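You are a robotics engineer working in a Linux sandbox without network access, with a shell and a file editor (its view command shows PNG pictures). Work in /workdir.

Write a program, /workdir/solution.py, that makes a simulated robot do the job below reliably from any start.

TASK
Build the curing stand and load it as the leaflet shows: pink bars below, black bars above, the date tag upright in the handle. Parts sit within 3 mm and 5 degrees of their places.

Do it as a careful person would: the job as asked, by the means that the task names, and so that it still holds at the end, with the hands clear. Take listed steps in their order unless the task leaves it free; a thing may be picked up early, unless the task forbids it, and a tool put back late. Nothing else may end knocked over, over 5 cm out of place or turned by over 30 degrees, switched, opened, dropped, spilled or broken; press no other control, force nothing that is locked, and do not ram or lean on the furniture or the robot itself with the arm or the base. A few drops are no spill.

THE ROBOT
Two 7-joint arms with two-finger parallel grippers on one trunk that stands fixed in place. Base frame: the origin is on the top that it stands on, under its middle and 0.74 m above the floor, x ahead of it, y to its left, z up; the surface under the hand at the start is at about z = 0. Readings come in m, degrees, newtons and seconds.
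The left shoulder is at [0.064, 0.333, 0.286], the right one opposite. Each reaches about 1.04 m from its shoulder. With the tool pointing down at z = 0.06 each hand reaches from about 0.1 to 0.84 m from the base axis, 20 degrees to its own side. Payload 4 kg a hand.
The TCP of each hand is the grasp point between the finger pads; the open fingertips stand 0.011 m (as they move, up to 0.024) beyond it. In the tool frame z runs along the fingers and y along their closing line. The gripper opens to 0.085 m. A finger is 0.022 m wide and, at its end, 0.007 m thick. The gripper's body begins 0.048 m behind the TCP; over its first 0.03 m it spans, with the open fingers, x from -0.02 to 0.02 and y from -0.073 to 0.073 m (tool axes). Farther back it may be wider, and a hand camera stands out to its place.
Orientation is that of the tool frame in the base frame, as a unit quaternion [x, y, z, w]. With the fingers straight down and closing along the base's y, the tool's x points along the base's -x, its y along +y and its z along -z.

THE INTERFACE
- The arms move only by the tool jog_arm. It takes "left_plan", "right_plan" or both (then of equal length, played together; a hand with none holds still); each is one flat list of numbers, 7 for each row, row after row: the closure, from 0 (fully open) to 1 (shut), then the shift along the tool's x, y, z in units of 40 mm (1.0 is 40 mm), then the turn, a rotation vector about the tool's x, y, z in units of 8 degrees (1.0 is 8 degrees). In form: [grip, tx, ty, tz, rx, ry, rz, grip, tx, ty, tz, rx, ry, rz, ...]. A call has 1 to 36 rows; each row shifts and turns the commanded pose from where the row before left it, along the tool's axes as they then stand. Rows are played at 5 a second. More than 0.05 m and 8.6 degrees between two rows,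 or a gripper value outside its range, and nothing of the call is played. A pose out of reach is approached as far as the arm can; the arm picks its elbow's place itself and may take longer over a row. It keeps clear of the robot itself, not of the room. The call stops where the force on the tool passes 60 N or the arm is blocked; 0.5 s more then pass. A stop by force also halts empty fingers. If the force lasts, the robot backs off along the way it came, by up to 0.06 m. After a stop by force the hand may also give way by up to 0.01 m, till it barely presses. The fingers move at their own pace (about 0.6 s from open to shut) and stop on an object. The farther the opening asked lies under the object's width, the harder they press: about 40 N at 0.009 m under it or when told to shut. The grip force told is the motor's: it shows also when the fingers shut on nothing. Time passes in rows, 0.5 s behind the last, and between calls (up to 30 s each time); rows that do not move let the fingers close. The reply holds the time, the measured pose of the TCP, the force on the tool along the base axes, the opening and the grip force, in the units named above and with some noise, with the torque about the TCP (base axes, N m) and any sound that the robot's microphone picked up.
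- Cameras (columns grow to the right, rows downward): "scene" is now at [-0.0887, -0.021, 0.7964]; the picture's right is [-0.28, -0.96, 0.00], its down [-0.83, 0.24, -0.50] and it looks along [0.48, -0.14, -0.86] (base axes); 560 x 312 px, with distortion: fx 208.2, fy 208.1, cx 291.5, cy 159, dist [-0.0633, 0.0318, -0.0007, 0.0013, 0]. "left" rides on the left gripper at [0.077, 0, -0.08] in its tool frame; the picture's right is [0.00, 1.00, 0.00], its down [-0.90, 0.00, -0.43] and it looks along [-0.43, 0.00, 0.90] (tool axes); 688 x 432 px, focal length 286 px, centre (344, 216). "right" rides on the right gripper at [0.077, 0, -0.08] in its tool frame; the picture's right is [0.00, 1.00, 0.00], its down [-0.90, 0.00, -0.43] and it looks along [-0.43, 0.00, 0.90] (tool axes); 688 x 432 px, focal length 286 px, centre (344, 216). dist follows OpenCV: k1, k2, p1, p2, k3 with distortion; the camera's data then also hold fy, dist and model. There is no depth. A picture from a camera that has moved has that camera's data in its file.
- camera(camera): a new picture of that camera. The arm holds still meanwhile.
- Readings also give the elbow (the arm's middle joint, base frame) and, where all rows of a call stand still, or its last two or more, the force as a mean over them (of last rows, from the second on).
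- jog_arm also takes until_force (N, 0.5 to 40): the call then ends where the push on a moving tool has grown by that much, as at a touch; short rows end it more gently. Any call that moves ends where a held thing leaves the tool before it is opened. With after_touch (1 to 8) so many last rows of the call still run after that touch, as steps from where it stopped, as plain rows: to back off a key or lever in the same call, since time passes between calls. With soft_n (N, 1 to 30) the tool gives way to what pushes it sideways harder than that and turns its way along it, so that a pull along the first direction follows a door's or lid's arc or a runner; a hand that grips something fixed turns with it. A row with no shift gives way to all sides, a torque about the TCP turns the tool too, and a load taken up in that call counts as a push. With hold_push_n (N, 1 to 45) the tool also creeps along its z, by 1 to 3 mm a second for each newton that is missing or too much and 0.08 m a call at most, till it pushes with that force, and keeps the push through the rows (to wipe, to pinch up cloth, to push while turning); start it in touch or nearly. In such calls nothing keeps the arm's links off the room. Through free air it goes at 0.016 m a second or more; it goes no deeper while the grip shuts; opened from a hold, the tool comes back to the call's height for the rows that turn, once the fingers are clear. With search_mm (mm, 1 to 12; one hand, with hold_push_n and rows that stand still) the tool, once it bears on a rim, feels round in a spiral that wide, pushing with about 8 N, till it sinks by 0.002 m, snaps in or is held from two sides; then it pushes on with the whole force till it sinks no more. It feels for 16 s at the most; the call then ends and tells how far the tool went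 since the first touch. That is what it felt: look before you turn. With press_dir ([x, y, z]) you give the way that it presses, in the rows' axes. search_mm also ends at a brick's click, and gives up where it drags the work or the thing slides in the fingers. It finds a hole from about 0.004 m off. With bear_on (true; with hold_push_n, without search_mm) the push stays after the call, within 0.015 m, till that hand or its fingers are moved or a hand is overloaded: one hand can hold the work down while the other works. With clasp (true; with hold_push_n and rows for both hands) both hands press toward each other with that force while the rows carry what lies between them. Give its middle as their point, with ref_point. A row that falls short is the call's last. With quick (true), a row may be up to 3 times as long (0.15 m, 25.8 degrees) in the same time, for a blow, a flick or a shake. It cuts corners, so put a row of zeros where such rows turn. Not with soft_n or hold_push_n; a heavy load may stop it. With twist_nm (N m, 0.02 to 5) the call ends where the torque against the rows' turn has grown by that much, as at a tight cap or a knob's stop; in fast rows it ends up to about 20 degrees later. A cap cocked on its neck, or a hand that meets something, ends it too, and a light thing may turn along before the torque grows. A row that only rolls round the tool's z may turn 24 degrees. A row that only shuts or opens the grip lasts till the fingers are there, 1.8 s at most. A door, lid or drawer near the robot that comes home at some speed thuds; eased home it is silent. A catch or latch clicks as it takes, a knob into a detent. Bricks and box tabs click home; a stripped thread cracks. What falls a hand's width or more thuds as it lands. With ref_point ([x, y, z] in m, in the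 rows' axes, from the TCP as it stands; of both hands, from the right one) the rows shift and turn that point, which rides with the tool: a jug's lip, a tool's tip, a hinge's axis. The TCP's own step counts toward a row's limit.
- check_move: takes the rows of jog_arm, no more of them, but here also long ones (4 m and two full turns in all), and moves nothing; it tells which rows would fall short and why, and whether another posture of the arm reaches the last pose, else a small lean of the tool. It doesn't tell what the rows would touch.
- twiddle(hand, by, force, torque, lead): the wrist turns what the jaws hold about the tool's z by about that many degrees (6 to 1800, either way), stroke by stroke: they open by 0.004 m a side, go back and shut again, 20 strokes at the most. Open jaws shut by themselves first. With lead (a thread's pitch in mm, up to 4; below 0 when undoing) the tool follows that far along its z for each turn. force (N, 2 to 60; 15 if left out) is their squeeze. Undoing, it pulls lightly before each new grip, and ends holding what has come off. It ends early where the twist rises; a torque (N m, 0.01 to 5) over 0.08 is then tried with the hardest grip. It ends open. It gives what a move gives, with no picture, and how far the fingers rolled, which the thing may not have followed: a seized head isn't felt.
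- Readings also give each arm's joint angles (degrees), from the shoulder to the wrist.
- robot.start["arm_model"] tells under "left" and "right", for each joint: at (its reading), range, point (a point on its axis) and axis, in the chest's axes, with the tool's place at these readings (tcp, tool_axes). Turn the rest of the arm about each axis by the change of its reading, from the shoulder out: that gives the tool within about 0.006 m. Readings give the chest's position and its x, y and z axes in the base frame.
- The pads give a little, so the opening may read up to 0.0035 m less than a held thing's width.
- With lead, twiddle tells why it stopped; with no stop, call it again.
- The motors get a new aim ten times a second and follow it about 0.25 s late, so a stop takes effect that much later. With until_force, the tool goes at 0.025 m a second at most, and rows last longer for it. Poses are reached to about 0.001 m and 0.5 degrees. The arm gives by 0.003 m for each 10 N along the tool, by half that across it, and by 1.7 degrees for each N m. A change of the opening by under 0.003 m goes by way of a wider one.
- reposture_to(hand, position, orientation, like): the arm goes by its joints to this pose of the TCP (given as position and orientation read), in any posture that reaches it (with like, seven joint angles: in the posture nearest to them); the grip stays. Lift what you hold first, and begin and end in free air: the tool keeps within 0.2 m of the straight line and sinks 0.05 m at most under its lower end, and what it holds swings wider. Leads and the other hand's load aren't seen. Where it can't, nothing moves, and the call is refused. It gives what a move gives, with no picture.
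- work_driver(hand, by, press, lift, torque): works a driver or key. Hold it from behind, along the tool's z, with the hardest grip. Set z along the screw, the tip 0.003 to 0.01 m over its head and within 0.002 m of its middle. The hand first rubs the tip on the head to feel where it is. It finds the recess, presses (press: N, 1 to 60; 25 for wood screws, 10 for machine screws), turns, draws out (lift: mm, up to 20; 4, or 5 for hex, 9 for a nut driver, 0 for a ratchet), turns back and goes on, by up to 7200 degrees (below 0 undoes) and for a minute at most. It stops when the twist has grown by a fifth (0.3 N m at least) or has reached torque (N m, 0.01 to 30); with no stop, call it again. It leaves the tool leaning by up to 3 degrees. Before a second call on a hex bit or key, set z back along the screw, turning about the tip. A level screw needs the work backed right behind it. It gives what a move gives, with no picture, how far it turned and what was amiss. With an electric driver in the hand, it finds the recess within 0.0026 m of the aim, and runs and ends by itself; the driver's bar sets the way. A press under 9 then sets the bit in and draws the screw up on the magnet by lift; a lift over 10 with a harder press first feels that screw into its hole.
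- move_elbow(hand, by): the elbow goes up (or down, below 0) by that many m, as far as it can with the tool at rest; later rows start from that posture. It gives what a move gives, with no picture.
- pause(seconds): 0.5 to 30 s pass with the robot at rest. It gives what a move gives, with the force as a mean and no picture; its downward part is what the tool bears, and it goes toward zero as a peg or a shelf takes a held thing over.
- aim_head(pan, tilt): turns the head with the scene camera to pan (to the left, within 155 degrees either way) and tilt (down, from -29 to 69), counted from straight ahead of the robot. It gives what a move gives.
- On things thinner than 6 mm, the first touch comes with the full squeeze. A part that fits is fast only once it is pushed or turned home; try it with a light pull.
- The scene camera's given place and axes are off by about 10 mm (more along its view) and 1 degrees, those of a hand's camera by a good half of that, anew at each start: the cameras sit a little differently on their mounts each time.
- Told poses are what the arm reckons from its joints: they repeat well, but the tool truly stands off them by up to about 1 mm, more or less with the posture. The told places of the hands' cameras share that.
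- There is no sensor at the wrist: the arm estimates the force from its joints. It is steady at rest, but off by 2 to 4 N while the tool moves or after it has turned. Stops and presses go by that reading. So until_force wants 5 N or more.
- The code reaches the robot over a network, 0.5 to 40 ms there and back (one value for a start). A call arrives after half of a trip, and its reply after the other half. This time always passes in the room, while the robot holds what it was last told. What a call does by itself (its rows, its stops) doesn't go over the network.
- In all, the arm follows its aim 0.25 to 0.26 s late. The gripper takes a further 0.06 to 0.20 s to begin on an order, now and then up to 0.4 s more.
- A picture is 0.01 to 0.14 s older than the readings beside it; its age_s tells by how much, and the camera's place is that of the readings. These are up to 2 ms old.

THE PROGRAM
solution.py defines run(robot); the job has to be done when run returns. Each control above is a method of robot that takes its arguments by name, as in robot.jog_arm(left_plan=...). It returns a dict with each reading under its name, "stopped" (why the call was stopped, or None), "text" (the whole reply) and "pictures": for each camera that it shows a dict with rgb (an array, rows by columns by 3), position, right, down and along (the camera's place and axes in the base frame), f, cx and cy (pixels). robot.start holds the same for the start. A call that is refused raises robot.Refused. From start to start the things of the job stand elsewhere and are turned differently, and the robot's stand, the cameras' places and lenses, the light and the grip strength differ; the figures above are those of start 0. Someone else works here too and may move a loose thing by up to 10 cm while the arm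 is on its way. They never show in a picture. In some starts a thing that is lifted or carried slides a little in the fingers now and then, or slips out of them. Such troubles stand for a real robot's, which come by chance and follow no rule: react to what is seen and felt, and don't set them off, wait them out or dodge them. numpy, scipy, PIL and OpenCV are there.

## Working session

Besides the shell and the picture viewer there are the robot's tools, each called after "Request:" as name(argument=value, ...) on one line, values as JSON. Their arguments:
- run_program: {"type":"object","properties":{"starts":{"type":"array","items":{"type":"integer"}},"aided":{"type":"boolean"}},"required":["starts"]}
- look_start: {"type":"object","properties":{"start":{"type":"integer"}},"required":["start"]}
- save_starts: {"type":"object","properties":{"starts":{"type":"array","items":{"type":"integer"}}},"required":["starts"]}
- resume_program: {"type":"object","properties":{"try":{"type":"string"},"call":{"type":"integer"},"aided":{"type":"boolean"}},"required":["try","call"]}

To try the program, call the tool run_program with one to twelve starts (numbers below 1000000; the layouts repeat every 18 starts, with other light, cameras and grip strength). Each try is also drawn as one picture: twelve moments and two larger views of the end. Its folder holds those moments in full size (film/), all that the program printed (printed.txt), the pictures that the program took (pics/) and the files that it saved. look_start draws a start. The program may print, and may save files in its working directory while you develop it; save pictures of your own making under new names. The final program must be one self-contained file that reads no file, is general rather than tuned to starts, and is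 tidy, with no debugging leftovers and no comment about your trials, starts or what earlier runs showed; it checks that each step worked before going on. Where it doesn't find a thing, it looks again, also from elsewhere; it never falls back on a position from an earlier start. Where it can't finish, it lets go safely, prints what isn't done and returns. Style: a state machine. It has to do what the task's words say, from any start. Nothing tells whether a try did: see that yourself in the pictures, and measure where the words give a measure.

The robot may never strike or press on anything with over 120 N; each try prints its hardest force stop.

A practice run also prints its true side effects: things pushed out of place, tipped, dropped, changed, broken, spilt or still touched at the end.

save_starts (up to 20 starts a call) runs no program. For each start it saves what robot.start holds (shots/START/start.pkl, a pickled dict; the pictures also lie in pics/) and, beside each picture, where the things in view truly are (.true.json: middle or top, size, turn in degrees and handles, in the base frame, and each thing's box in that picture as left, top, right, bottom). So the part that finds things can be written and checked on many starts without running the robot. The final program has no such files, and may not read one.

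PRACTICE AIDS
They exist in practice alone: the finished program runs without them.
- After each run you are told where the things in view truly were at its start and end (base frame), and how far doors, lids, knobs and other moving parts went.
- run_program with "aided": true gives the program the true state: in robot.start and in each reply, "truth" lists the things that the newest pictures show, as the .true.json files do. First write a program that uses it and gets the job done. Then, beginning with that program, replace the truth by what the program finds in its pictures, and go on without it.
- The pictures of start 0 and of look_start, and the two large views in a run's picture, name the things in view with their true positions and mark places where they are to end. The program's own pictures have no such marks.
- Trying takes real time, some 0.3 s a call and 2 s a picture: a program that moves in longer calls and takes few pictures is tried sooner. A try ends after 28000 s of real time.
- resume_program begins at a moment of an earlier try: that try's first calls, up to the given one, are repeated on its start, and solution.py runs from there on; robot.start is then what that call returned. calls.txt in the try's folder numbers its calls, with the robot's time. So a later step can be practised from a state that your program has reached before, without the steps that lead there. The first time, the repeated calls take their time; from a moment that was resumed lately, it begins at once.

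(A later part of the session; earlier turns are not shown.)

View /workdir/pics/m.png

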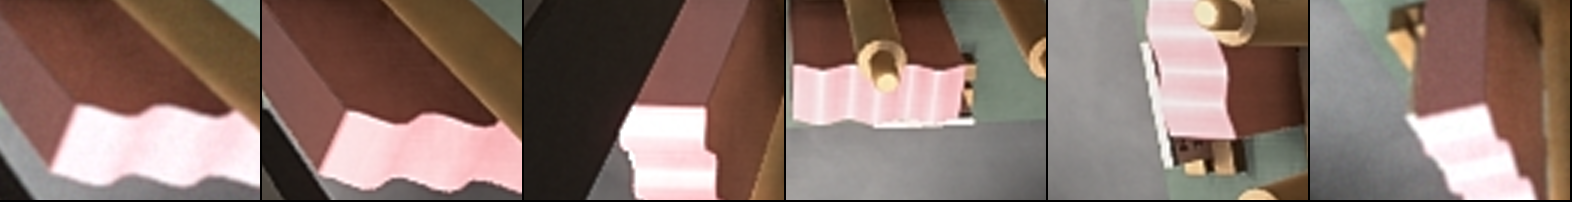

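```bash
cd /workdir && wc -l src/*.py && cat src/01_head.py src/02_hand.py src/03_view.py
```

```text
   145 src/01_head.py
    59 src/02_hand.py
   164 src/03_view.py
   212 src/04_fit.py
   565 src/05_parts.py
   294 src/06_arm.py
   245 src/07_plan.py
   495 src/08_job.py
  2179 total
"""Build the soap curing stand and load it in the order of the leaflet.

Pink bars go into the lower deck, then the four posts, the upper deck, the black bars and
last the date tag.  Parts are found and measured by fitting their edges to the pictures.
Lengths are in metres, angles in radians, poses are 4 x 4 matrices in the base frame.
"""
from collections import Counter
from dataclasses import dataclass, field, replace
from enum import Enum, auto
from functools import cached_property, lru_cache
from itertools import product

import cv2
import numpy as np
from numpy.linalg import inv, norm
from scipy.optimize import least_squares
from scipy.spatial.transform import Rotation

DEG = np.pi / 180
UP = np.array([0.0, 0.0, 1.0])

# The kit.  A deck's frame lies in the middle of its top face, with x across and y along it.
DECK_HALF = (0.058, 0.150)
LOWER_TOP, LOWER_THICK, UPPER_THICK = 0.033, 0.024, 0.012
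POCKET_HALF, POCKET_DEPTH = (0.0387, 0.0151), 0.006
POCKETS = (-0.095, -0.045, 0.045, 0.095)
HOLE_RADIUS = 0.005
HOLES = tuple(product((0.043, -0.043), (0.135, -0.135)))
HANDLE_HALF, HANDLE_TOP = (0.0305, 0.007), 0.040
SLOT_HALF, SLOT_DEPTH = (0.0262, 0.0028), 0.012
BAR_HALF = np.array([0.0375, 0.014, 0.0415])
WAVE_LENGTH, WAVE_HEIGHT = 0.025, 0.0047
POST_RADIUS, POST_BODY, PEG_RADIUS, PEG_LENGTH = 0.009, 0.100, 0.0048, 0.016
TAG_HALF, STRIPE_FOOT = np.array([0.025, 0.002, 0.0225]), 0.018
# Rounded edges make these parts look a little smaller than they are.
BAR_ROUNDING, TAG_ROUNDING = (0.0003, 0.0002, 0.0001), (0.0004, 0.0, 0.0)

# The board and what is around it, in the site frame: on the table, under the lower deck.
BOARD_MIDDLE, BOARD_HALF, BOARD_TOP = (-0.075, 0.0), (0.150, 0.425), 0.009
POST_RACKS, POST_RACK_HALF, RACK_TOP = ((-0.120, 0.2475), (-0.120, -0.2475)), (0.020, 0.055), 0.027
POST_PITCH = 0.065
TAG_RACK, TAG_RACK_HALF, TAG_RACK_FLOOR = (-0.192, -0.247), (0.012, 0.031), 0.013
TAG_RACK_TOP = 0.027
CRADLE_HALVES, CRADLE_TOP = ((0.040, 0.162), (0.070, 0.105)), 0.021
TABLE_X, TABLE_Y = (-0.48, 0.29), (-0.60, 0.60)
LEAFLET_FOOT, LEAFLET_LEAN, LEAFLET_HALF_WIDTH, LEAFLET_TOP = 0.094, 0.132, 0.211, 0.265
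ROBOT_COLUMNS = (((0.0, 0.0), (0.05, 0.05), 0, 0.14), ((-0.08, 0.0), (0.06, 0.06), 0, 1.0),
                 ((0.06, 0.33), (0.05, 0.05), 0, 0.36), ((0.06, -0.33), (0.05, 0.05), 0, 0.36))


class Setback(Exception):
    """A step did not work out; the state machine looks again and retries."""


# ------------------------------------------------------------------------------- geometry

def make_pose(axes=np.eye(3), origin=(0, 0, 0)):
    pose = np.eye(4)
    pose[:3, :3], pose[:3, 3] = axes, origin
    return pose


def shift(x=0.0, y=0.0, z=0.0):
    return make_pose(origin=(x, y, z))


def turn(x=0.0, y=0.0, z=0.0):
    """The pose that turns by a rotation vector."""
    return make_pose(cv2.Rodrigues(np.array([x, y, z], float))[0])


def nudge(pose, step, axes=np.eye(3)):
    """Shift and turn a pose about its own origin; the six numbers count along `axes`."""
    return make_pose(turn(*(axes @ step[3:]))[:3, :3] @ pose[:3, :3], pose[:3, 3] + axes @ step[:3])


def step_between(start, end):
    """The shift and rotation vector, along the base axes, that lead from one pose to another."""
    rotation = Rotation.from_matrix(end[:3, :3] @ start[:3, :3].T).as_rotvec()
    return np.r_[end[:3, 3] - start[:3, 3], rotation]


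def gap(first, second):
    """Distance and angle between two poses."""
    step = step_between(first, second)
    return norm(step[:3]), norm(step[3:])


def place(pose, points):
    """Points carried by a pose, or by each of a stack of poses."""
    return points @ np.swapaxes(pose[..., :3, :3], -1, -2) + pose[..., None, :3, 3]


def unit(vectors):
    return vectors / np.maximum(norm(vectors, axis=-1, keepdims=True), 1e-12)


def wrap(angle):
    return (angle + np.pi) % (2 * np.pi) - np.pi


def heading(pose):
    """The direction of a pose's x axis, seen from above."""
    return np.arctan2(pose[1, 0], pose[0, 0])


def grid(*axes):
    return np.stack(np.meshgrid(*axes, indexing="ij"), -1).reshape(-1, len(axes))


def span(low, high, step):
    return np.linspace(low, high, int(np.ceil((high - low) / step - 1e-9)) + 1)


def box(low, high):
    """The eight corners of a box."""
    return grid(*zip(low, high))


def slab(middle, half, bottom, top):
    return box((middle[0] - half[0], middle[1] - half[1], bottom),
               (middle[0] + half[0], middle[1] + half[1], top))


def skin(corners, step):
    """Points all over the faces of a solid with eight corners, ordered as `box` gives them."""
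    cube = corners.reshape(2, 2, 2, 3)
    counts = [int(np.ceil(norm(np.diff(cube, axis=k), axis=-1).max() / step)) + 1 for k in range(3)]
    shares = grid(*[np.linspace(0, 1, count) for count in counts])
    shares = shares[((shares == 0) | (shares == 1)).any(1)]
    weights = np.stack([1 - shares, shares], -1)
    return np.einsum("ni,nj,nk,ijkd->nd", weights[:, 0], weights[:, 1], weights[:, 2], cube)


def carry(pose, solids):
    return list(place(pose, solids.reshape(-1, 3)).reshape(-1, 8, 3))


def overlap(points, solids):
    """The share of the points that lie inside one of the boxes."""
    corners = np.array(solids)
    local = (points - corners[:, :1]) @ inv(corners[:, (4, 2, 1)] - corners[:, :1])
    return (np.abs(local - 0.5) < 0.5).all(-1).any(0).mean()


# ------------------------------------------------------------------------------- the hand

FULL_OPENING = 0.085
TOOL_DOWN = turn(x=np.pi)
CAMERA_TILT = 25.5 * DEG
CAMERA_MOUNT = shift(0.077, 0, -0.08) @ turn(y=-CAMERA_TILT) @ turn(z=np.pi / 2)


def tip_reach(opening):
    """How far the fingertips stand beyond the TCP; they swing forward as they close."""
    return np.sqrt(0.0575 ** 2 - (opening / 2 - 0.0057) ** 2) - 0.033


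def finger_solids(opening):
    """Pads, knuckles and links of both fingers in the tool frame, eight corners each."""
    tip, inner = tip_reach(opening), opening / 2
    sections = (
        (0.011, (inner, inner + 0.007, tip), (inner, inner + 0.007, tip - 0.006)),
        (0.011, (inner, inner + 0.012, tip - 0.006), (inner, inner + 0.013, tip - 0.038)),
        (0.014, (inner, inner + 0.014, tip - 0.038), (inner, inner + 0.031, tip - 0.047)),
        (0.014, (inner, inner + 0.031, tip - 0.047), (0.008, 0.069, -0.078)),
        (0.020, (inner, inner + 0.014, tip - 0.043), (0.007, 0.022, -0.082)),
    )
    return [np.array([(x, side * ends[k], ends[2]) for x in (-half, half) for k in (0, 1)
                      for ends in (near, far)])
            for side in (1, -1) for half, near, far in sections]


@lru_cache(maxsize=None)
def hand_points(opening):
    """Points on the fingers, the body, the camera and the wrist, in the tool frame."""
    points = [skin(solid, 0.006 if k % 5 < 3 else 0.011) for k, solid in enumerate(finger_solids(opening))]
    body = (((-0.020, -0.070, -0.096), (0.020, 0.070, -0.078)), ((-0.020, -0.024, -0.080), (0.020, 0.024, -0.049)),
            ((-0.058, -0.024, -0.122), (-0.030, 0.024, -0.081)), ((0.058, -0.020, -0.118), (0.098, 0.020, -0.080)),
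            ((0.030, -0.050, -0.170), (0.088, 0.050, -0.124)))
    points += [skin(box(*ends), 0.013) for ends in body]
    angle, depth = grid(span(0, 2 * np.pi, 0.3), span(0.095, 0.35, 0.015)).T
    radius = np.interp(depth, (0.13, 0.16, 0.25, 0.28), (0.04, 0.047, 0.047, 0.07))
    points.append(np.c_[radius * np.cos(angle), radius * np.sin(angle), -depth])
    return np.vstack(points)


def empty_hand():
    """Points on a hand that may open and shut on its way."""
    shut = hand_points(0.012)
    return np.vstack([hand_points(FULL_OPENING), shut[shut[:, 2] > -0.02]])


def full_hand(shape, width, held):
    """Points on a hand and on the part that it holds at a pose in the tool frame."""
    return np.vstack([hand_points(width), place(held, shape.points)])


def hand_in_place(tools, opening):
    """The hand's points for tool poses; all but the pads are lowered a little, for safety."""
    points = hand_points(opening)
    return place(tools, points) - 0.004 * (points[:, 2:] < -0.02) * UP


# ------------------------------------------------------------------------------- pictures

def camera_pose(picture):
    axes = np.c_[picture["right"], picture["down"], picture["along"]]
    return make_pose(Rotation.from_matrix(axes).as_matrix(), picture["position"])


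def slope_products(image):
    """The squared slopes along an image's first and second index, and their product, over all colours."""
    first, second = (cv2.Sobel(image, -1, k, 1 - k, scale=0.125) for k in (0, 1))
    return [np.einsum("ijc,ijc->ij", a, b) for a, b in ((first, first), (second, second), (first, second))]


class View:
    """One picture, the pose of its camera and the pixels that the fingers leave free."""

    def __init__(self, picture, pose, tool=None, opening=FULL_OPENING):
        self.picture, self.pose, self.tool, self.opening = picture, pose, tool, opening
        self.focal = np.array([picture["f"], picture.get("fy", picture["f"])])
        self.centre = np.array([picture["cx"], picture["cy"]])
        self.distortion = picture.get("dist")
        self.rgb = np.ascontiguousarray(picture["rgb"], np.uint8)
        self.free = np.zeros(self.rgb.shape[:2], np.uint8)
        self.free[3:-3, 3:-3] = 1
        if tool is not None:
            for solid in finger_solids(opening):
                self.paint(self.free, place(tool, solid), 0, grow=4)

    def smoothed(self, blur=0.7):
        return cv2.GaussianBlur(self.rgb.astype(np.float32), (0, 0), blur)

    def remounted(self, mount):
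        return View(self.picture, self.tool @ mount, self.tool, self.opening)

    def project(self, points):
        """Pixels of points in the base frame; those not in front fall outside the picture."""
        local = (points - self.pose[:3, 3]) @ self.pose[:3, :3]
        flat = np.clip(local[..., :2] / np.maximum(local[..., 2:], 1e-4), -4, 4)
        if self.distortion is not None:
            k1, k2, p1, p2, k3 = self.distortion
            x, y = flat[..., 0], flat[..., 1]
            r2 = x * x + y * y
            radial = 1 + r2 * (k1 + r2 * (k2 + r2 * k3))
            flat = np.stack([x * radial + 2 * p1 * x * y + p2 * (r2 + 2 * x * x),
                             y * radial + 2 * p2 * x * y + p1 * (r2 + 2 * y * y)], -1)
        return flat * self.focal + self.centre

    def paint(self, canvas, corners, value, grow=0):
        """Fill the outline of a convex solid, grown by some pixels."""
        hull = cv2.convexHull(np.round(self.project(corners)).astype(np.int32))
        cv2.fillConvexPoly(canvas, hull, value)
        if grow:
            cv2.polylines(canvas, [hull], True, value, 2 * grow)

    @staticmethod
    def indices(canvas, pixels):
        """Rows and columns of the nearest pixels; beyond the picture, those of its rim."""
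        return (np.clip(pixels[..., 1] + 0.5, 0, canvas.shape[0] - 1).astype(np.intp),
                np.clip(pixels[..., 0] + 0.5, 0, canvas.shape[1] - 1).astype(np.intp))

    @staticmethod
    def read(canvas, pixels):
        return canvas[View.indices(canvas, pixels)]

    @cached_property
    def slopes(self):
        """The picture's slopes to the right and downward, as short integers in 128ths."""
        image = self.smoothed()
        return [np.round(cv2.Sobel(image, -1, dx, 1 - dx, scale=16)).astype(np.int16) for dx in (1, 0)]

    def profiles(self, pixels, normals, radius, falling):
        """From 0 to 1, how much of an edge there is at each half pixel along the normals."""
        offsets = np.arange(-2 * radius, 2 * radius + 1) / 2
        spots = (pixels[:, None] + offsets[:, None] * normals[:, None]).astype(np.float32)
        dx, dy = (cv2.remap(slope, spots, None, cv2.INTER_CUBIC) / np.float32(128) for slope in self.slopes)
        nx, ny = normals.T.astype(np.float32)[..., None, None]
        across, along = dx * nx + dy * ny, dy * nx - dx * ny
        power = np.einsum("nsc,nsc->ns", across, across)
        size = power / np.sqrt(power + np.einsum("nsc,nsc->ns", along, along) + 1e-6)
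        if falling:
            size *= across[..., 0] < 0
        size = np.maximum(size - 0.8 * cv2.blur(size, (15, 1), borderType=cv2.BORDER_REPLICATE), 0)
        level = cv2.remap(self.rgb, spots, None, cv2.INTER_NEAREST)[..., 1].mean(1, np.float32, keepdims=True)
        return size / (size + 0.5 + 0.02 * level)

    def balanced(self):
        """Log red/green, log green/blue and log brightness, with the colour cast taken out."""
        logs = np.log(self.smoothed(1.06) + 6)
        chroma = logs[..., :2] - logs[..., 1:]
        lit = (logs[..., 1] > 3.8) & (logs.max(-1) < 5.5)
        samples = chroma[lit & (self.free > 0)][::7]
        grey = np.zeros(2)
        for width in (0.3, 0.15, 0.08):
            weights = np.exp(-0.5 * ((samples - grey) ** 2).sum(1) / width ** 2) + 1e-9
            weights *= 1 + 3 * (samples[:, 0] > 0.3 * samples[:, 1] - 0.04)
            grey = weights @ samples / weights.sum()
        return *np.moveaxis(chroma - grey.astype(np.float32), -1, 0), logs.mean(-1)

    @cached_property
    def colours(self):
        """For each colour, how well each pixel shows it, in 255ths; a glare makes pink white and black grey."""
        def least(*levels):
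            return np.clip(np.min(levels, 0), 0, 1)

        red, yellow, light = self.balanced()
        darkness = np.median(light) - light
        rosy, green = least((red - 0.08) / 0.1, (0.55 * red - yellow) / 0.08), least((-red - 0.04) / 0.08)
        wood = least((yellow - 0.12) / 0.12, (yellow - 0.55 * red) / 0.08)
        dull = least(np.maximum(1 - wood - green, (darkness - 0.4) / 0.5))
        levels = {"green": green, "wood": wood,
                  "pale": np.maximum(wood, least((light - 5.1) / 0.2, (0.12 - red) / 0.06)),
                  "pink": np.maximum(rosy, 0.45 * least((light - 5.3) / 0.1, (0.1 - yellow) / 0.05)),
                  "black": least(dull - rosy) * np.clip(0.45 + 0.7 * darkness, 0.45, 1)}
        return {colour: np.round(255 * level).astype(np.uint8) for colour, level in levels.items()}

    def likeness(self, colour, pixels):
        """From 0 to 1, how well some pixels show a colour."""
        return self.read(self.colours[colour], pixels) / np.float32(255)

    def edge_plan(self, points):
        """For a level grid of points: the edges' direction as a doubled angle, and a weight."""
        pixels = self.project(points).astype(np.float32)
        weight = cv2.erode(self.read(self.free, pixels), np.ones((3, 3))).astype(np.float32)
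        xx, yy, xy = slope_products(np.log(cv2.remap(self.smoothed(), pixels, None, cv2.INTER_LINEAR) + 20))
        scale = weight / (xx + yy + 0.05 ** 2)
        return np.dstack([(xx - yy) * scale, 2 * xy * scale, weight])

    def colour_plan(self, points, colour):
        """For a grid of points: how well each shows a colour, and a weight."""
        pixels = self.project(points)
        weight = self.read(self.free, pixels).astype(np.float32)
        return np.dstack([self.likeness(colour, pixels) * weight, weight])


def find_site(view):
    """The rough site frame from an overview: wooden deck and racks on the green board."""
    cell = 0.005
    xs, ys = span(-0.2, 1.0, cell), span(-0.9, 0.9, cell)
    pixels = view.project(np.c_[grid(xs, ys), np.full(len(xs) * len(ys), 0.02)])
    wood, green = ((view.likeness(colour, pixels) * view.read(view.free, pixels)).reshape(len(xs), -1)
                   for colour in ("wood", "green"))
    offsets = span(-0.5, 0.5, cell)
    best = (-np.inf, None)
    for yaw in span(-60 * DEG, 60 * DEG, 2 * DEG):
        local = grid(offsets, offsets) @ turn(z=yaw)[:2, :2]

        def patch(middle, half, grow=0.0):
            inside = (np.abs(local - middle) <= np.add(half, grow)).all(1)
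            return inside.reshape(len(offsets), -1).astype(np.float32)

        def contrast(middle, half, rim):
            inside, around = patch(middle, half), patch(middle, half, rim) - patch(middle, half)
            return inside / inside.sum() - around / around.sum()

        wooden = contrast((0, 0), DECK_HALF, 0.02) + sum(0.3 * contrast(rack, POST_RACK_HALF, 0.015)
                                                         for rack in POST_RACKS)
        score = (cv2.filter2D(wood, -1, wooden, borderType=cv2.BORDER_CONSTANT)
                 + cv2.filter2D(green, -1, contrast(BOARD_MIDDLE, BOARD_HALF, 0.04), borderType=cv2.BORDER_CONSTANT))
        row, column = np.unravel_index(score.argmax(), score.shape)
        if score[row, column] > best[0]:
            best = (score[row, column], shift(xs[row], ys[column]) @ turn(z=yaw))
    return best
```

```bash
cd /workdir && cat src/04_fit.py src/05_parts.py
```

```text
# ------------------------------------------------------------------------------- outlines
# An outline has one row for each edge point: the point and the normals of the two faces there.

def edge(start, end, first, second, step=0.005):
    count = max(2, round(norm(np.subtract(end, start)) / step))
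    points = start + (np.arange(count)[:, None] + 0.5) / count * np.subtract(end, start)
    return np.stack(np.broadcast_arrays(points, np.array(first, float), np.array(second, float)), 1)


def rectangle(middle, half, height, face=1, walls=1, step=0.005):
    """The edges round a level face that looks up or down; the walls look outward or inward."""
    edges = []
    for axis, side in product((0, 1), (1, -1)):
        out, along = side * np.eye(3)[axis], np.eye(3)[1 - axis]
        centre = np.r_[middle, height] + half[axis] * out
        edges.append(edge(centre - half[1 - axis] * along, centre + half[1 - axis] * along,
                          face * UP, walls * out, step))
    return np.vstack(edges)


def circle(middle, radius, height, face=1, walls=1, count=14):
    angles = np.arange(count) * 2 * np.pi / count
    out = np.c_[np.cos(angles), np.sin(angles), 0 * angles]
    return np.stack(np.broadcast_arrays(np.r_[middle, height] + radius * out, face * UP, walls * out), 1)


def uprights(half, bottom, top, step=0.005):
    """The four upright edges of a box."""
    return np.vstack([edge((x * half[0], y * half[1], bottom), (x * half[0], y * half[1], top),
                           (x, 0, 0), (0, y, 0), step) for x, y in product((1, -1), repeat=2)])


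def rounded(edges, half, rounding):
    outline = np.vstack(edges)
    outline[:, 0] *= 1 - rounding / half
    return outline


def bar_outline():
    x = span(-BAR_HALF[0] + 0.002, BAR_HALF[0] - 0.002, 0.003)
    phase = 2 * np.pi * x / WAVE_LENGTH
    z = BAR_HALF[2] - WAVE_HEIGHT * (1 - np.cos(phase)) / 2
    tops = unit(np.c_[np.pi * WAVE_HEIGHT / WAVE_LENGTH * np.sin(phase), 0 * x, 1 + 0 * x])
    trough = BAR_HALF[2] - WAVE_HEIGHT
    edges = [rectangle((0, 0), BAR_HALF, -BAR_HALF[2], face=-1, step=0.004), uprights(BAR_HALF, -BAR_HALF[2], trough)]
    for side in (1, -1):
        edges.append(np.stack(np.broadcast_arrays(np.c_[x, side * BAR_HALF[1] + 0 * x, z], tops, (0, side, 0)), 1))
        edges.append(edge((side * BAR_HALF[0], -BAR_HALF[1], trough), (side * BAR_HALF[0], BAR_HALF[1], trough),
                          UP, (side, 0, 0), 0.004))
    return rounded(edges, BAR_HALF, BAR_ROUNDING)


def tag_outline():
    """The tag's edges, and the foot of the stripe that is printed along the top of both faces."""
    edges = [rectangle((0, 0), TAG_HALF, face * TAG_HALF[2], face, step=0.002) for face in (1, -1)]
    edges += [edge((-TAG_HALF[0], side * TAG_HALF[1], STRIPE_FOOT), (TAG_HALF[0], side * TAG_HALF[1], STRIPE_FOOT),
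                   (0, side, 0), (0, side, 0.01), 0.002) for side in (1, -1)]
    return rounded([*edges, uprights(TAG_HALF, -TAG_HALF[2], TAG_HALF[2], 0.002)], TAG_HALF, TAG_ROUNDING)


def post_outline(eye, up):
    """The rims and flanks that a post shows to a camera at `eye`; shade makes a lying one look thinner."""
    toward, shade = unit(eye * (1, 1, 0)), 0.0007 * norm(up[:2])
    shoulder, tip = POST_BODY / 2, POST_BODY / 2 + PEG_LENGTH
    edges = [circle((0, 0), POST_RADIUS - shade, face * shoulder, face, count=32) for face in (1, -1)]
    edges += [circle((0, 0), PEG_RADIUS - 0.0012, face * tip, face, count=10) for face in (1, -1)]
    for side, (radius, low, high, step) in product((1, -1), ((POST_RADIUS - shade, -shoulder, shoulder, 0.004),
                                                             (PEG_RADIUS - shade, shoulder, tip - 0.002, 0.002),
                                                             (PEG_RADIUS - shade, 0.002 - tip, -shoulder, 0.002))):
        out = turn(z=side * np.arccos(min(0.9, radius / norm(eye[:2]))))[:3, :3] @ toward
        edges.append(edge(radius * out + low * UP, radius * out + high * UP, toward, out, step))
    outline = np.vstack(edges)
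    rays = outline[:, :1] + np.linspace(0.002, 0.04, 12)[:, None] * unit(eye - outline[:, :1])
    radii = np.select([np.abs(rays[..., 2]) < shoulder, np.abs(rays[..., 2]) < tip], [POST_RADIUS, PEG_RADIUS])
    return outline[(norm(rays[..., :2], axis=-1) > radii - shade - 0.0002).all(1)]


def deck_outline(upper):
    rim = rectangle((0, 0), DECK_HALF, 0)
    edges = [circle(hole, HOLE_RADIUS, 0, walls=-1) for hole in HOLES]
    edges += [rectangle((0, y), POCKET_HALF, 0, walls=-1) for y in POCKETS]
    if upper:
        return np.vstack([rim, *edges, rectangle((0, 0), HANDLE_HALF, HANDLE_TOP, step=0.003),
                          rectangle((0, 0), SLOT_HALF, HANDLE_TOP, walls=-1, step=0.003)])
    beside_cradle = (np.abs(rim[:, 0, :2]) < np.min(CRADLE_HALVES, 0)).any(1)
    return np.vstack([rim[~beside_cradle], *edges])


def leaflet_outline():
    """The rim of the leaflet's front; its frame lies in the middle of its foot."""
    top, side = np.array([LEAFLET_LEAN, 0, LEAFLET_TOP]), np.array([0, LEAFLET_HALF_WIDTH, 0])
    front = unit(np.cross(top, side))
    return np.vstack([edge(-side, side, front, -unit(top), 0.02), edge(top - side, top + side, front, unit(top), 0.02),
                      edge(side, top + side, front, unit(side)), edge(-side, top - side, front, -unit(side))])


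# ------------------------------------------------------------------------------- fitting

def hidden(eye, points, solids):
    """Which points lie behind one of the boxes, as seen from `eye`."""
    if not len(solids):
        return np.zeros(len(points), bool)
    corners = np.array(solids)
    to_cube = inv(corners[:, (4, 2, 1)] - corners[:, :1])
    start = (eye - corners[:, :1]) @ to_cube
    ray = (points - eye) @ to_cube + 1e-12
    near, far = -start / ray, (1 - start) / ray
    enter, leave = np.minimum(near, far).max(-1), np.maximum(near, far).min(-1)
    return ((enter < leave) & (leave > 0) & (enter < 1 - 0.002 / norm(points - eye, axis=1))).any(0)


def trace(shape, pose, axes, view, solids):
    """The visible edge points' pixels and normals, and how a step of the pose moves them."""
    eye = view.pose[:3, 3]
    own_eye = (eye - pose[:3, 3]) @ pose[:3, :3]
    outline = shape.outline(own_eye, pose[2, :3])
    facing = np.einsum("nkd,nd->nk", outline[:, 1:], unit(own_eye - outline[:, 0]))
    outline = outline[(facing[:, 0] if shape.bright_top else facing.max(1)) > 0.08]
    points = place(pose, outline[:, 0])
    pixels = view.project(points)
    seen = view.read(view.free, pixels) > 0
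    seen[seen] = ~hidden(eye, points[seen], [*solids, *place(pose, shape.screens[:, None]).reshape(-1, 8, 3)])
    outline, points, pixels = outline[seen], points[seen], pixels[seen]
    across = np.cross(points - eye, np.cross(outline[:, 1], outline[:, 2]) @ pose[:3, :3].T)
    across *= np.sign((across * (outline[:, 2] @ pose[:3, :3].T)).sum(1) + 1e-15)[:, None]
    flat = across @ view.pose[:3, :2]
    depth = (points - eye) @ view.pose[:3, 2]
    slope = across * (view.focal[0] / (depth * norm(flat, axis=1) + 1e-15))[:, None]
    return pixels, unit(flat), np.c_[slope @ axes, np.cross(points - pose[:3, 3], slope) @ axes]


def survey_edges(shape, pose, axes, views, solids, spread):
    """Edge strength on both sides of every edge point in all views, in half pixels."""
    traces = [(view, *trace(shape, pose, axes, view, solids)) for view in views]
    slopes = np.vstack([slope for *_, slope in traces])
    if len(slopes) < 12:
        return None
    radius = int(np.clip(2.5 * np.percentile(norm(slopes * spread, axis=1), 80) + 4, 4, 60))
    return slopes, np.vstack([view.profiles(pixels, normals, radius, shape.bright_top)
                              for view, pixels, normals, _ in traces if len(pixels)])


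@dataclass
class Fit:
    pose: np.ndarray
    support: float = 0.0
    count: int = 0
    sigma: np.ndarray = field(default_factory=lambda: np.ones(6))

    @property
    def merit(self):
        """The support, less for a fit that rests on few edge points."""
        return self.support * self.count / (self.count + 20)


SAMPLES = np.r_[np.zeros((1, 6)), np.random.default_rng(0).normal(size=(500, 6))]


def fit(shape, guess, spread, views, solids=(), axes=np.eye(3), scales=(1, 0.45, 0.2)):
    """The pose near a guess at which the outline lies on edges in the views.

    `spread` is the guess's uncertainty: three shifts and three turns, along `axes`.  The best
    of many sampled steps is taken at ever finer scales; it then competes with the guess itself.
    """
    pose, spread, drift = guess, np.array(spread, float), np.zeros(6)
    for scale in scales:
        edges = survey_edges(shape, pose, axes, views, solids, scale * spread)
        if edges is None:
            break
        slopes, strength = edges
        width, steps = strength.shape[1], SAMPLES * spread * scale
        strength = cv2.GaussianBlur(strength, (0, 1), width / 28)
        offsets = np.clip(2 * steps.astype(np.float32) @ slopes.T.astype(np.float32) + width / 2, 0, width - 1)
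        scores = strength.ravel()[offsets.astype(np.int32) + width * np.arange(len(slopes), dtype=np.int32)].mean(1)
        step = steps[np.argmax(scores * np.exp(-0.008 * (((drift + steps) / spread) ** 2).sum(1)))]
        pose, drift = nudge(pose, step, axes), drift + step
    starts = [(pose, drift), (guess, np.zeros(6))] if drift.any() else [(pose, drift)]
    return best_of(polish(shape, *start, spread, views, solids, axes) for start in starts)


def best_of(fits):
    return max(fits, key=lambda found: found.merit)


def polish(shape, pose, drift, spread, views, solids, axes):
    """Least squares on the nearest edges, from a pose that lies `drift` away from the guess."""
    for tolerance in (1.5, 0.9, 0.6, 0.5):
        edges = survey_edges(shape, pose, axes, views, solids, np.zeros(6))
        if edges is None:
            return Fit(pose)
        slopes, strength = edges
        offsets, peaks = nearest_peaks(strength, tolerance)
        step = np.zeros(6)
        for _ in range(4):
            weights = peaks / (1 + ((offsets - slopes @ step) / tolerance) ** 2) ** 2
            normal = (slopes.T * weights) @ slopes + np.diag(4 / spread ** 2)
            step = np.linalg.solve(normal, (slopes.T * weights) @ offsets - 4 * drift / spread ** 2)
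        pose, drift = nudge(pose, step, axes), drift + step
    support = np.mean(peaks * np.exp(-0.5 * ((offsets - slopes @ step) / 0.8) ** 2))
    return Fit(pose, support, len(slopes), 2 * np.sqrt(np.diag(inv(normal))))


def nearest_peaks(strength, tolerance):
    """Offset in pixels and height of each profile's best peak near its middle."""
    offsets = (np.arange(1, strength.shape[1] - 1) - strength.shape[1] // 2) / 2
    left, middle, right = strength[:, :-2], strength[:, 1:-1], strength[:, 2:]
    heights = middle * ((middle >= left) & (middle > right))
    best = np.argmax(heights * np.exp(-0.5 * (offsets / (1.5 * tolerance)) ** 2), 1)
    left, middle, right, heights = (values[np.arange(len(best)), best] for values in (left, middle, right, heights))
    return offsets[best] + np.clip(0.25 * (left - right) / np.minimum(left - 2 * middle + right, -1e-6), -0.25, 0.25), heights


# ------------------------------------------------------------------------------- the parts

@dataclass(eq=False)
class Grasp:
    """The tool's pose in a part's frame; `lean` is its angle off the part's upright axis."""
    tool: np.ndarray
    width: float
    lean: float
    cost: float


def grasps(width, spin, reach, leans, cost=0.0, offsets=(0.0,), backs=(0.0,), middle=0.0):
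    """Grasps across `width`: the TCP lies on an ellipse, shifted sideways and drawn back."""
    return [Grasp(turn(z=spin) @ shift(reach[0] * np.sin(lean), 0, middle + reach[1] * np.cos(lean)) @ turn(y=lean)
                  @ shift(offset, 0, back) @ TOOL_DOWN, width, abs(lean),
                  cost + 1.5 * min(abs(lean), 0.8) + 25 * abs(offset) + 60 * back)
            for lean in DEG * np.unique([leans, np.negative(leans)]) for back in backs
            for offset in (offsets if abs(lean) < 35 * DEG else (0.0,))]


def tip_grasps(width, spin, leans, middles, depths, cost):
    """Grasps for a thin part that lies on the ground: the fingertips reach `depths` past its middle."""
    return [Grasp(turn(z=spin) @ shift(-depth * np.sign(lean), 0, middle) @ turn(y=lean)
                  @ shift(0.011 * np.sign(np.round(np.sin(2 * lean), 3)), 0, tip_reach(width)) @ TOOL_DOWN,
                  width, abs(lean), cost + 45 * abs(middle - middles[0]) + 500 * abs(depth - depths[0]))
            for lean in DEG * np.unique([leans, np.negative(leans)]) for middle in middles for depth in depths]


@dataclass(eq=False)
class Shape:
    """A kind of part.

    `rests` lists how it can lie about: the half size and the height of the outline that it
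    shows from above, and the poses over the ground that have this outline.  `steepest` is the
    greatest lean of a grasp with which it is put into its seat, and `push` the force for that.
    `lookalikes` are the turns that leave its box about the same, and `tint` tells how far its
    colour can be relied on.
    """
    name: str
    colour: str
    outline: object
    solids: np.ndarray
    rests: tuple = ()
    grasps: tuple = ()
    steepest: float = 31 * DEG
    push: float = 8.0
    symmetries: tuple = (np.eye(4), turn(z=np.pi))
    lookalikes: tuple = (np.eye(4),)
    tint: float = 0.6
    bright_top: bool = False

    def __post_init__(self):
        self.grasps = [grasp for grasp in self.grasps
                       if not overlap(place(grasp.tool, hand_points(grasp.width + 0.002)), 1.02 * self.solids)]

    @property
    def screens(self):
        return self.solids[1:] if self.bright_top else self.solids[:0]

    @cached_property
    def points(self):
        return np.vstack([skin(solid, 0.008) for solid in self.solids])

    @cached_property
    def core(self):
        return skin(0.7 * self.solids[0] + 0.3 * self.solids[0].mean(0), 0.012)


def fixed(outline):
    return lambda eye, up: outline


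QUARTER_TURNS = tuple(turn(y=k * np.pi / 2) for k in range(4))


def lying_flat(half):
    return ((half[0] + half[2]) / 2,) * 2, 2 * half[1], [
        shift(z=half[1]) @ turn(x=np.pi / 2) @ quarter for quarter in QUARTER_TURNS]


def bar_shape(colour):
    standing = [shift(z=BAR_HALF[2]), shift(z=BAR_HALF[2]) @ turn(x=np.pi),
                shift(z=BAR_HALF[0]) @ turn(y=np.pi / 2), shift(z=BAR_HALF[0]) @ turn(y=-np.pi / 2)]
    return Shape(
        f"{colour} bar", colour, fixed(bar_outline()), np.array([box(-BAR_HALF, BAR_HALF)]),
        ((BAR_HALF[:2], 2 * BAR_HALF[2] - WAVE_HEIGHT / 2, standing), lying_flat(BAR_HALF)),
        grasps(2 * BAR_HALF[1], 0, (0.028, 0.0345), (0, 15, 30, 45, 60, 90, 120, 135, 180),
               offsets=np.arange(-4, 5) * 0.006, backs=(0, 0.008))
        + grasps(2 * BAR_HALF[0], np.pi / 2, (0.010, 0.025), (0, 15, 30, 180), cost=1.0, backs=(0, 0.004))
< truncated lines 302-499 >
...  for clue in clues:
            clue.widen(reach)
            seen = np.nonzero(clue.sees(broods[:, 0, :3, 3]))[0]
            for batch in np.array_split(seen, len(seen) * broods.shape[1] // 4000 + 1):
                sums[:, batch] += np.reshape(clue.judge(broods[batch].reshape(-1, 4, 4)), sums[:, batch].shape)
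        scores = sums[0] / (sums[1] + 0.7)
        best = broods[np.arange(len(broods)), scores.argmax(1)][np.argsort(-scores.max(1))]
        firsts = np.sort(np.unique(np.round(best[:, :3, 3] / 0.008), axis=0, return_index=True)[1])[:kept]
        broods = np.repeat(best[firsts, None], young, 1)
        steps = random.normal(size=(len(firsts), young, 6)) * step * (np.arange(young) > 0)[:, None]
        turns = Rotation.from_rotvec(steps[..., 3:].reshape(-1, 3) / size).as_matrix().reshape(-1, young, 3, 3)
        broods[..., :3, :3], broods[..., :3, 3] = turns @ broods[..., :3, :3], broods[..., :3, 3] + steps[..., :3]
    return broods[:, 0]


def visible_share(shape, pose, view, solids):
    points = place(pose, shape.points[::3])
    return np.mean((view.read(view.free, view.project(points)) > 0) & ~hidden(view.pose[:3, 3], points, solids))


def colouring(shape, pose, views, solids):
    """From 0 to 1, whether a part has its colour: in its body, and on top, where no neighbour tints it."""
    def share(points):
        shares = [[0.3]]
        for view in facing(views, pose[:3, 3]):
            pixels = view.project(points)
            seen = (view.read(view.free, pixels) > 0) & ~hidden(view.pose[:3, 3], points, solids)
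            shares.append(view.likeness(shape.colour, pixels[seen]))
        return np.concatenate(shares).mean()

    top, axis = shape.core.copy(), np.argmax(np.abs(pose[2, :3]))
    top[:, axis] = shape.solids[0][-1 if pose[2, axis] > 0 else 0, axis]
    return min(1.0, share(place(pose, shape.core)) / 0.4, share(place(pose, top)) / 0.3)


def facing(views, point, count=6):
    """The nearest of the views that have a point in the picture."""
    views = [view for view in views if view.read(view.free, view.project(point))]
    return sorted(views, key=lambda view: norm(view.pose[:3, 3] - point))[:count]


def laid_down(shape, pose, solids):
    """The pose of a tag or post, made to lie on the ground if it nearly does; pictures tell heights too roughly."""
    if shape is TAG:
        up, height, feet = pose[:3, 1] * np.sign(pose[2, 1]), TAG_HALF[1], shape.core
    else:
        up, height, feet = unit(UP - pose[2, 2] * pose[:3, 2]), POST_RADIUS, shape.core * UP
    drop = Relief(solids).height(place(pose, feet)).max() + height - pose[2, 3]
    return nudge(pose, np.r_[drop * UP, np.cross(up, UP)]) if up[2] > np.cos(3 * DEG) and abs(drop) < 0.003 else pose


def measure(shape, guesses, spread, views, solids):
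    """The best fit from several guesses, in the views that show the place best."""
    views = facing(views, guesses[0][:3, 3])
    found = best_of(fit(shape, guess, spread, views, solids) for guess in guesses) if views else Fit(guesses[0])
    return replace(found, pose=laid_down(shape, found.pose, solids)) if shape in (TAG, POST) else found


# ------------------------------------------------------------------------------- the world

CERTAIN, SURE, DOUBTFUL = 0.66, 0.52, 0.40
ROUGH, CLOSE = (0.005, 0.005, 0.004, 0.06, 0.06, 0.1), (0.003, 0.003, 0.0015, 0.02, 0.02, 0.04)
TUMBLED = (0.006, 0.006, 0.006, 0.13, 0.13, 0.13)
IN_HAND, DECK_PLAY = (0.004, 0.0004, 0.004, 0.008, 0.07, 0.008), (0.0015, 0.0015, 0.001, 0.004, 0.004, 0.008)


@dataclass(eq=False)
class Part:
    """A part, where it was last seen, how far it was pushed since, and the seat of the stand that it sits in."""
    shape: Shape
    pose: np.ndarray
    lost: bool = True
    seat: object = None
    pushed: np.ndarray = field(default_factory=lambda: np.zeros(3))


@dataclass(eq=False)
class Seat:
    """A place for a part, in the frame of a deck; the part sinks `depth` into it."""
    shape: Shape
    host: Part
    offset: np.ndarray
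    depth: float

    @property
    def pose(self):
        return self.host.pose @ self.offset

    def miss(self, pose):
        """Distance and angle by which a part at this pose is off the seat."""
        if self.shape is POST:
            return norm(pose[:3, 3] - self.pose[:3, 3]), np.arccos(min(1.0, abs(pose[:3, 2] @ self.pose[:3, 2])))
        return min((gap(pose @ symmetry, self.pose) for symmetry in self.shape.symmetries), key=lambda miss: miss[1])

    def holds(self, pose, within=0.0029):
        """Whether a part sits right.  The tag can lean in its slot, which shows best at its top."""
        distance, angle = self.miss(pose)
        leaning = self.shape is TAG and abs((inv(self.pose) @ pose @ shift(z=TAG_HALF[2]))[1, 3]) > 0.6 * within
        return distance < within and angle < 3 * DEG and not leaning


class World:
    """What is known of the fixture and the parts."""

    def __init__(self, site, views=()):
        self.site, self.leaflet = site, site @ shift(LEAFLET_FOOT)
        if views:
            found = best_of(fit(LEAFLET, self.leaflet @ shift(y=y), (0.004, 0.01, 0.001, 0.003, 0.003, 0.02), views)
                            for y in (0, 0.025, -0.025))
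            self.leaflet = found.pose if found.support > 0.3 else self.leaflet
        self.fixtures = fixture_solids(site, self.leaflet)
        self.lower, self.upper = Part(LOWER_DECK, site @ shift(z=LOWER_TOP), False), Part(UPPER_DECK, site)
        self.parts = [self.upper, *[Part(shape, site) for shape in (TAG, *4 * (POST, PINK_BAR, BLACK_BAR))]]
        lower, upper, sunk = self.lower, self.upper, BAR_HALF[2] - POCKET_DEPTH
        self.seats = [
            *[Seat(PINK_BAR, lower, shift(0, y, sunk), POCKET_DEPTH) for y in POCKETS],
            *[Seat(POST, lower, shift(*hole, POST_BODY / 2), PEG_LENGTH) for hole in HOLES],
            Seat(UPPER_DECK, lower, shift(z=POST_BODY + UPPER_THICK), PEG_LENGTH),
            *[Seat(BLACK_BAR, upper, shift(0, y, sunk), POCKET_DEPTH) for y in POCKETS],
            Seat(TAG, upper, shift(z=HANDLE_TOP - SLOT_DEPTH + TAG_HALF[2]), SLOT_DEPTH)]
        self.racks = [
            *[Seat(POST, lower, shift(x, y + side * POST_PITCH / 2, RACK_TOP + POST_BODY / 2 - LOWER_TOP), PEG_LENGTH)
              for x, y in POST_RACKS for side in (1, -1)],
            Seat(TAG, lower, shift(*TAG_RACK, TAG_RACK_FLOOR + TAG_HALF[2] - LOWER_TOP) @ turn(z=np.pi / 2),
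                 TAG_RACK_TOP - TAG_RACK_FLOOR)]
        corners = place(site, box((TABLE_X[0], TABLE_Y[0], 0), (TABLE_X[1], TABLE_Y[1], 0)))
        self.table, self.examined = (corners.min(0), corners.max(0)), []

    def known(self, without=()):
        return [part for part in self.parts if not part.lost and part not in without]

    def part_solids(self, without=()):
        return [solid for part in self.known(without) for solid in carry(part.pose, part.shape.solids)]

    def solids(self, without=()):
        return self.fixtures + self.part_solids(without)

    def screens(self, part, without=()):
        """The solids that may hide a part's edges."""
        return (self.part_solids if part is self.lower else self.solids)([part, *without])

    def lost(self):
        return [part for part in self.parts if part.lost]

    def empty_seats(self):
        return [seat for seat in self.seats if all(part.seat is not seat for part in self.parts)]

    def next_seats(self):
        """The empty seats of the step that is due."""
        return [seat for seat in self.empty_seats() if seat.shape is self.empty_seats()[0].shape]

    def due(self):
        """The loose parts that the step that is due can use."""
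        return [part for part in self.known() if part.shape is self.next_seats()[0].shape and not part.seat]

    def settle(self, part, pose):
        """Note where a part was seen, and whether it sits in a seat whose turn has come."""
        part.pose, part.lost, part.seat, part.pushed = pose, False, None, np.zeros(3)
        seats = [seat for seat in self.empty_seats() if seat.shape is part.shape
                 and (seat.host is self.lower or self.upper.seat)]
        part.seat = next((seat for seat in seats if seat.holds(pose)), None)

    def recognise(self, shape, found):
        """Take a fit for the lost part of its kind that was last seen nearest to it."""
        lost = [part for part in self.lost() if part.shape is shape]
        self.settle(min(lost, key=lambda part: gap(part.pose, found.pose)[0]), found.pose)

    def lost_shapes(self):
        return [shape for shape in (UPPER_DECK, POST, PINK_BAR, BLACK_BAR, TAG)
                if any(part.shape is shape for part in self.lost())]

    def weigh(self, shape, guesses, spread, views):
        """A fit for a lost part, with less support if it lacks the colour, floats or lies within other things."""
        solids = self.solids()
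        if overlap(place(guesses[0], shape.core), solids) > 0.4:
            return Fit(guesses[0])
        found = measure(shape, guesses, spread, views, solids)
        if shape.tint and (spread is not CLOSE or shape in BARS):
            found.support *= colouring(shape, found.pose, views, solids)
        points = place(found.pose, shape.points)
        grounded = points[:, 2].min() > -0.006 and not Relief(solids).clear(points, 0.004, 0.006)
        found.support *= grounded and found.count > 25 and overlap(place(found.pose, shape.core), solids) < 0.3
        return found

    def locate(self, views):
        """Look for the lost parts; weaker fits are weighed again once the parts that may hide them are known."""
        weaker = []
        for shape in self.lost_shapes():
            for guesses, spread in self.candidates(shape, views):
                found = self.weigh(shape, guesses, spread, views)
                if found.support > CERTAIN:
                    self.recognise(shape, found)
                elif found.support > DOUBTFUL:
                    weaker.append((found, shape, spread))
                if shape not in self.lost_shapes():
                    break
        for found, shape, spread in sorted(weaker, key=lambda entry: -entry[0].support):
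            if shape in self.lost_shapes():
                found = self.weigh(shape, [found.pose], spread, views)
                if found.support > SURE:
                    self.recognise(shape, found)

    def candidates(self, shape, views):
        """Guesses at a lost part: in racks and seats, where it last was, and for bars and deck on level ground."""
        for seat in self.racks + self.empty_seats():
            if seat.shape is shape and not seat.host.lost and (seat.host is self.lower or self.upper.seat):
                if shape is not UPPER_DECK or sum(part.shape is POST and bool(part.seat) for part in self.parts) == 4:
                    yield [seat.pose], CLOSE
        for part in self.lost():
            if part.shape is shape:
                shares = np.linspace(1, 0, int(norm(part.pushed) / 0.008) + 1)
                yield [shift(*share * part.pushed) @ part.pose for share in shares], ROUGH
        if shape not in (POST, TAG):
            plate = [] if self.upper.lost else carry(self.upper.pose, UPPER_DECK.solids[:1])
            for _, guesses in propose(shape, views, Relief(self.fixtures[:2] + plate), *self.table)[:24]:
                yield guesses, ROUGH

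    def suspect(self, shape, views):
        """The likeliest pose of a lost part that may have tumbled, or None; new places come first."""
        def merit(found):
            return (found.support - 0.1 * sum(gap(pose, found.pose)[0] < 0.012 for pose in self.examined)
                    - 0.15 * (len(self.showing(Part(shape, found.pose), views, 0.5)) < 2))

        found = max((self.weigh(shape, pose @ np.array(shape.lookalikes), TUMBLED, views)
                     for pose in tumbled(shape, views, self.solids(), *self.table)), key=merit)
        return found.pose if merit(found) > DOUBTFUL else None

    def brink(self, points):
        """From 0 to 1, how near points are to the table's edge, over which a part could fall."""
        x, y, _ = place(inv(self.site), points).T
        return np.maximum(1 - np.min([x - TABLE_X[0], y - TABLE_Y[0], TABLE_Y[1] - y], 0) / 0.25, 0)

    def peril(self, points):
        """From 0 to 1, how hard a part would be to get back from under each point; worst is behind the stand."""
        x, y, _ = place(inv(self.site), points).T
        across = np.interp(x, (-0.11, -0.05, 0.0, 0.06, 0.14, 0.2), (0, 0.4, 0.5, 1, 1, 0.7))
        return np.maximum(across * np.interp(np.abs(y), (0.17, 0.29), (1, 0)), self.brink(points) ** 2)

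    def on_stand(self, part):
        return (np.abs((inv(self.site) @ part.pose)[:2, 3]) < DECK_HALF).all()

    def uncovered(self, parts):
        """Those of the parts that are not shut in under the upper deck, nor that deck under its load."""
        loaded = any(self.on_stand(part) and part.pose[2, 3] > self.upper.pose[2, 3] for part in self.parts)
        return [part for part in parts if not (self.upper.seat and part.seat and part.seat.host is self.lower)
                or (part is self.upper and not loaded)]

    def showing(self, part, views, share):
        """The near views in which at least this share of a part can be seen."""
        solids = self.screens(part)
        return [view for view in facing(views, part.pose[:3, 3]) if norm(part.pose[:3, 3] - view.pose[:3, 3]) < 0.5
                and visible_share(part.shape, part.pose, view, solids) > share]

    def refresh(self, views, parts):
        """Check those of the parts that new pictures show well, and follow the ones that have moved."""
        for part in self.uncovered(parts):
            showing = self.showing(part, views, 0.6)
            if showing and not (part is self.upper and part.seat):
                found = measure(part.shape, [part.pose], CLOSE, showing, self.screens(part))
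                if found.support < DOUBTFUL:
                    part.lost, part.seat = True, None
                elif found.support > SURE and gap(found.pose, part.pose)[0] > 0.004:
                    self.settle(part, found.pose)

    def audit(self, views):
        """Measure the decks and all that is on the stand anew; a part may have caught on a rim."""
        for deck in (self.lower, self.upper):
            found = fit(deck.shape, deck.pose, DECK_PLAY, facing(views, deck.pose[:3, 3]), self.screens(deck))
            if found.support > SURE and not (deck is self.lower and self.upper.seat):
                deck.pose = found.pose
        for part in self.uncovered(self.known()):
            if self.on_stand(part):
                tilts = [part.pose @ turn(y=angle) for angle in (0, 5 * DEG, -5 * DEG)]
                found = measure(part.shape, tilts, ROUGH, views, self.screens(part))
                part.lost, part.seat = True, None
                if found.support > DOUBTFUL:
                    self.settle(part, found.pose)
```

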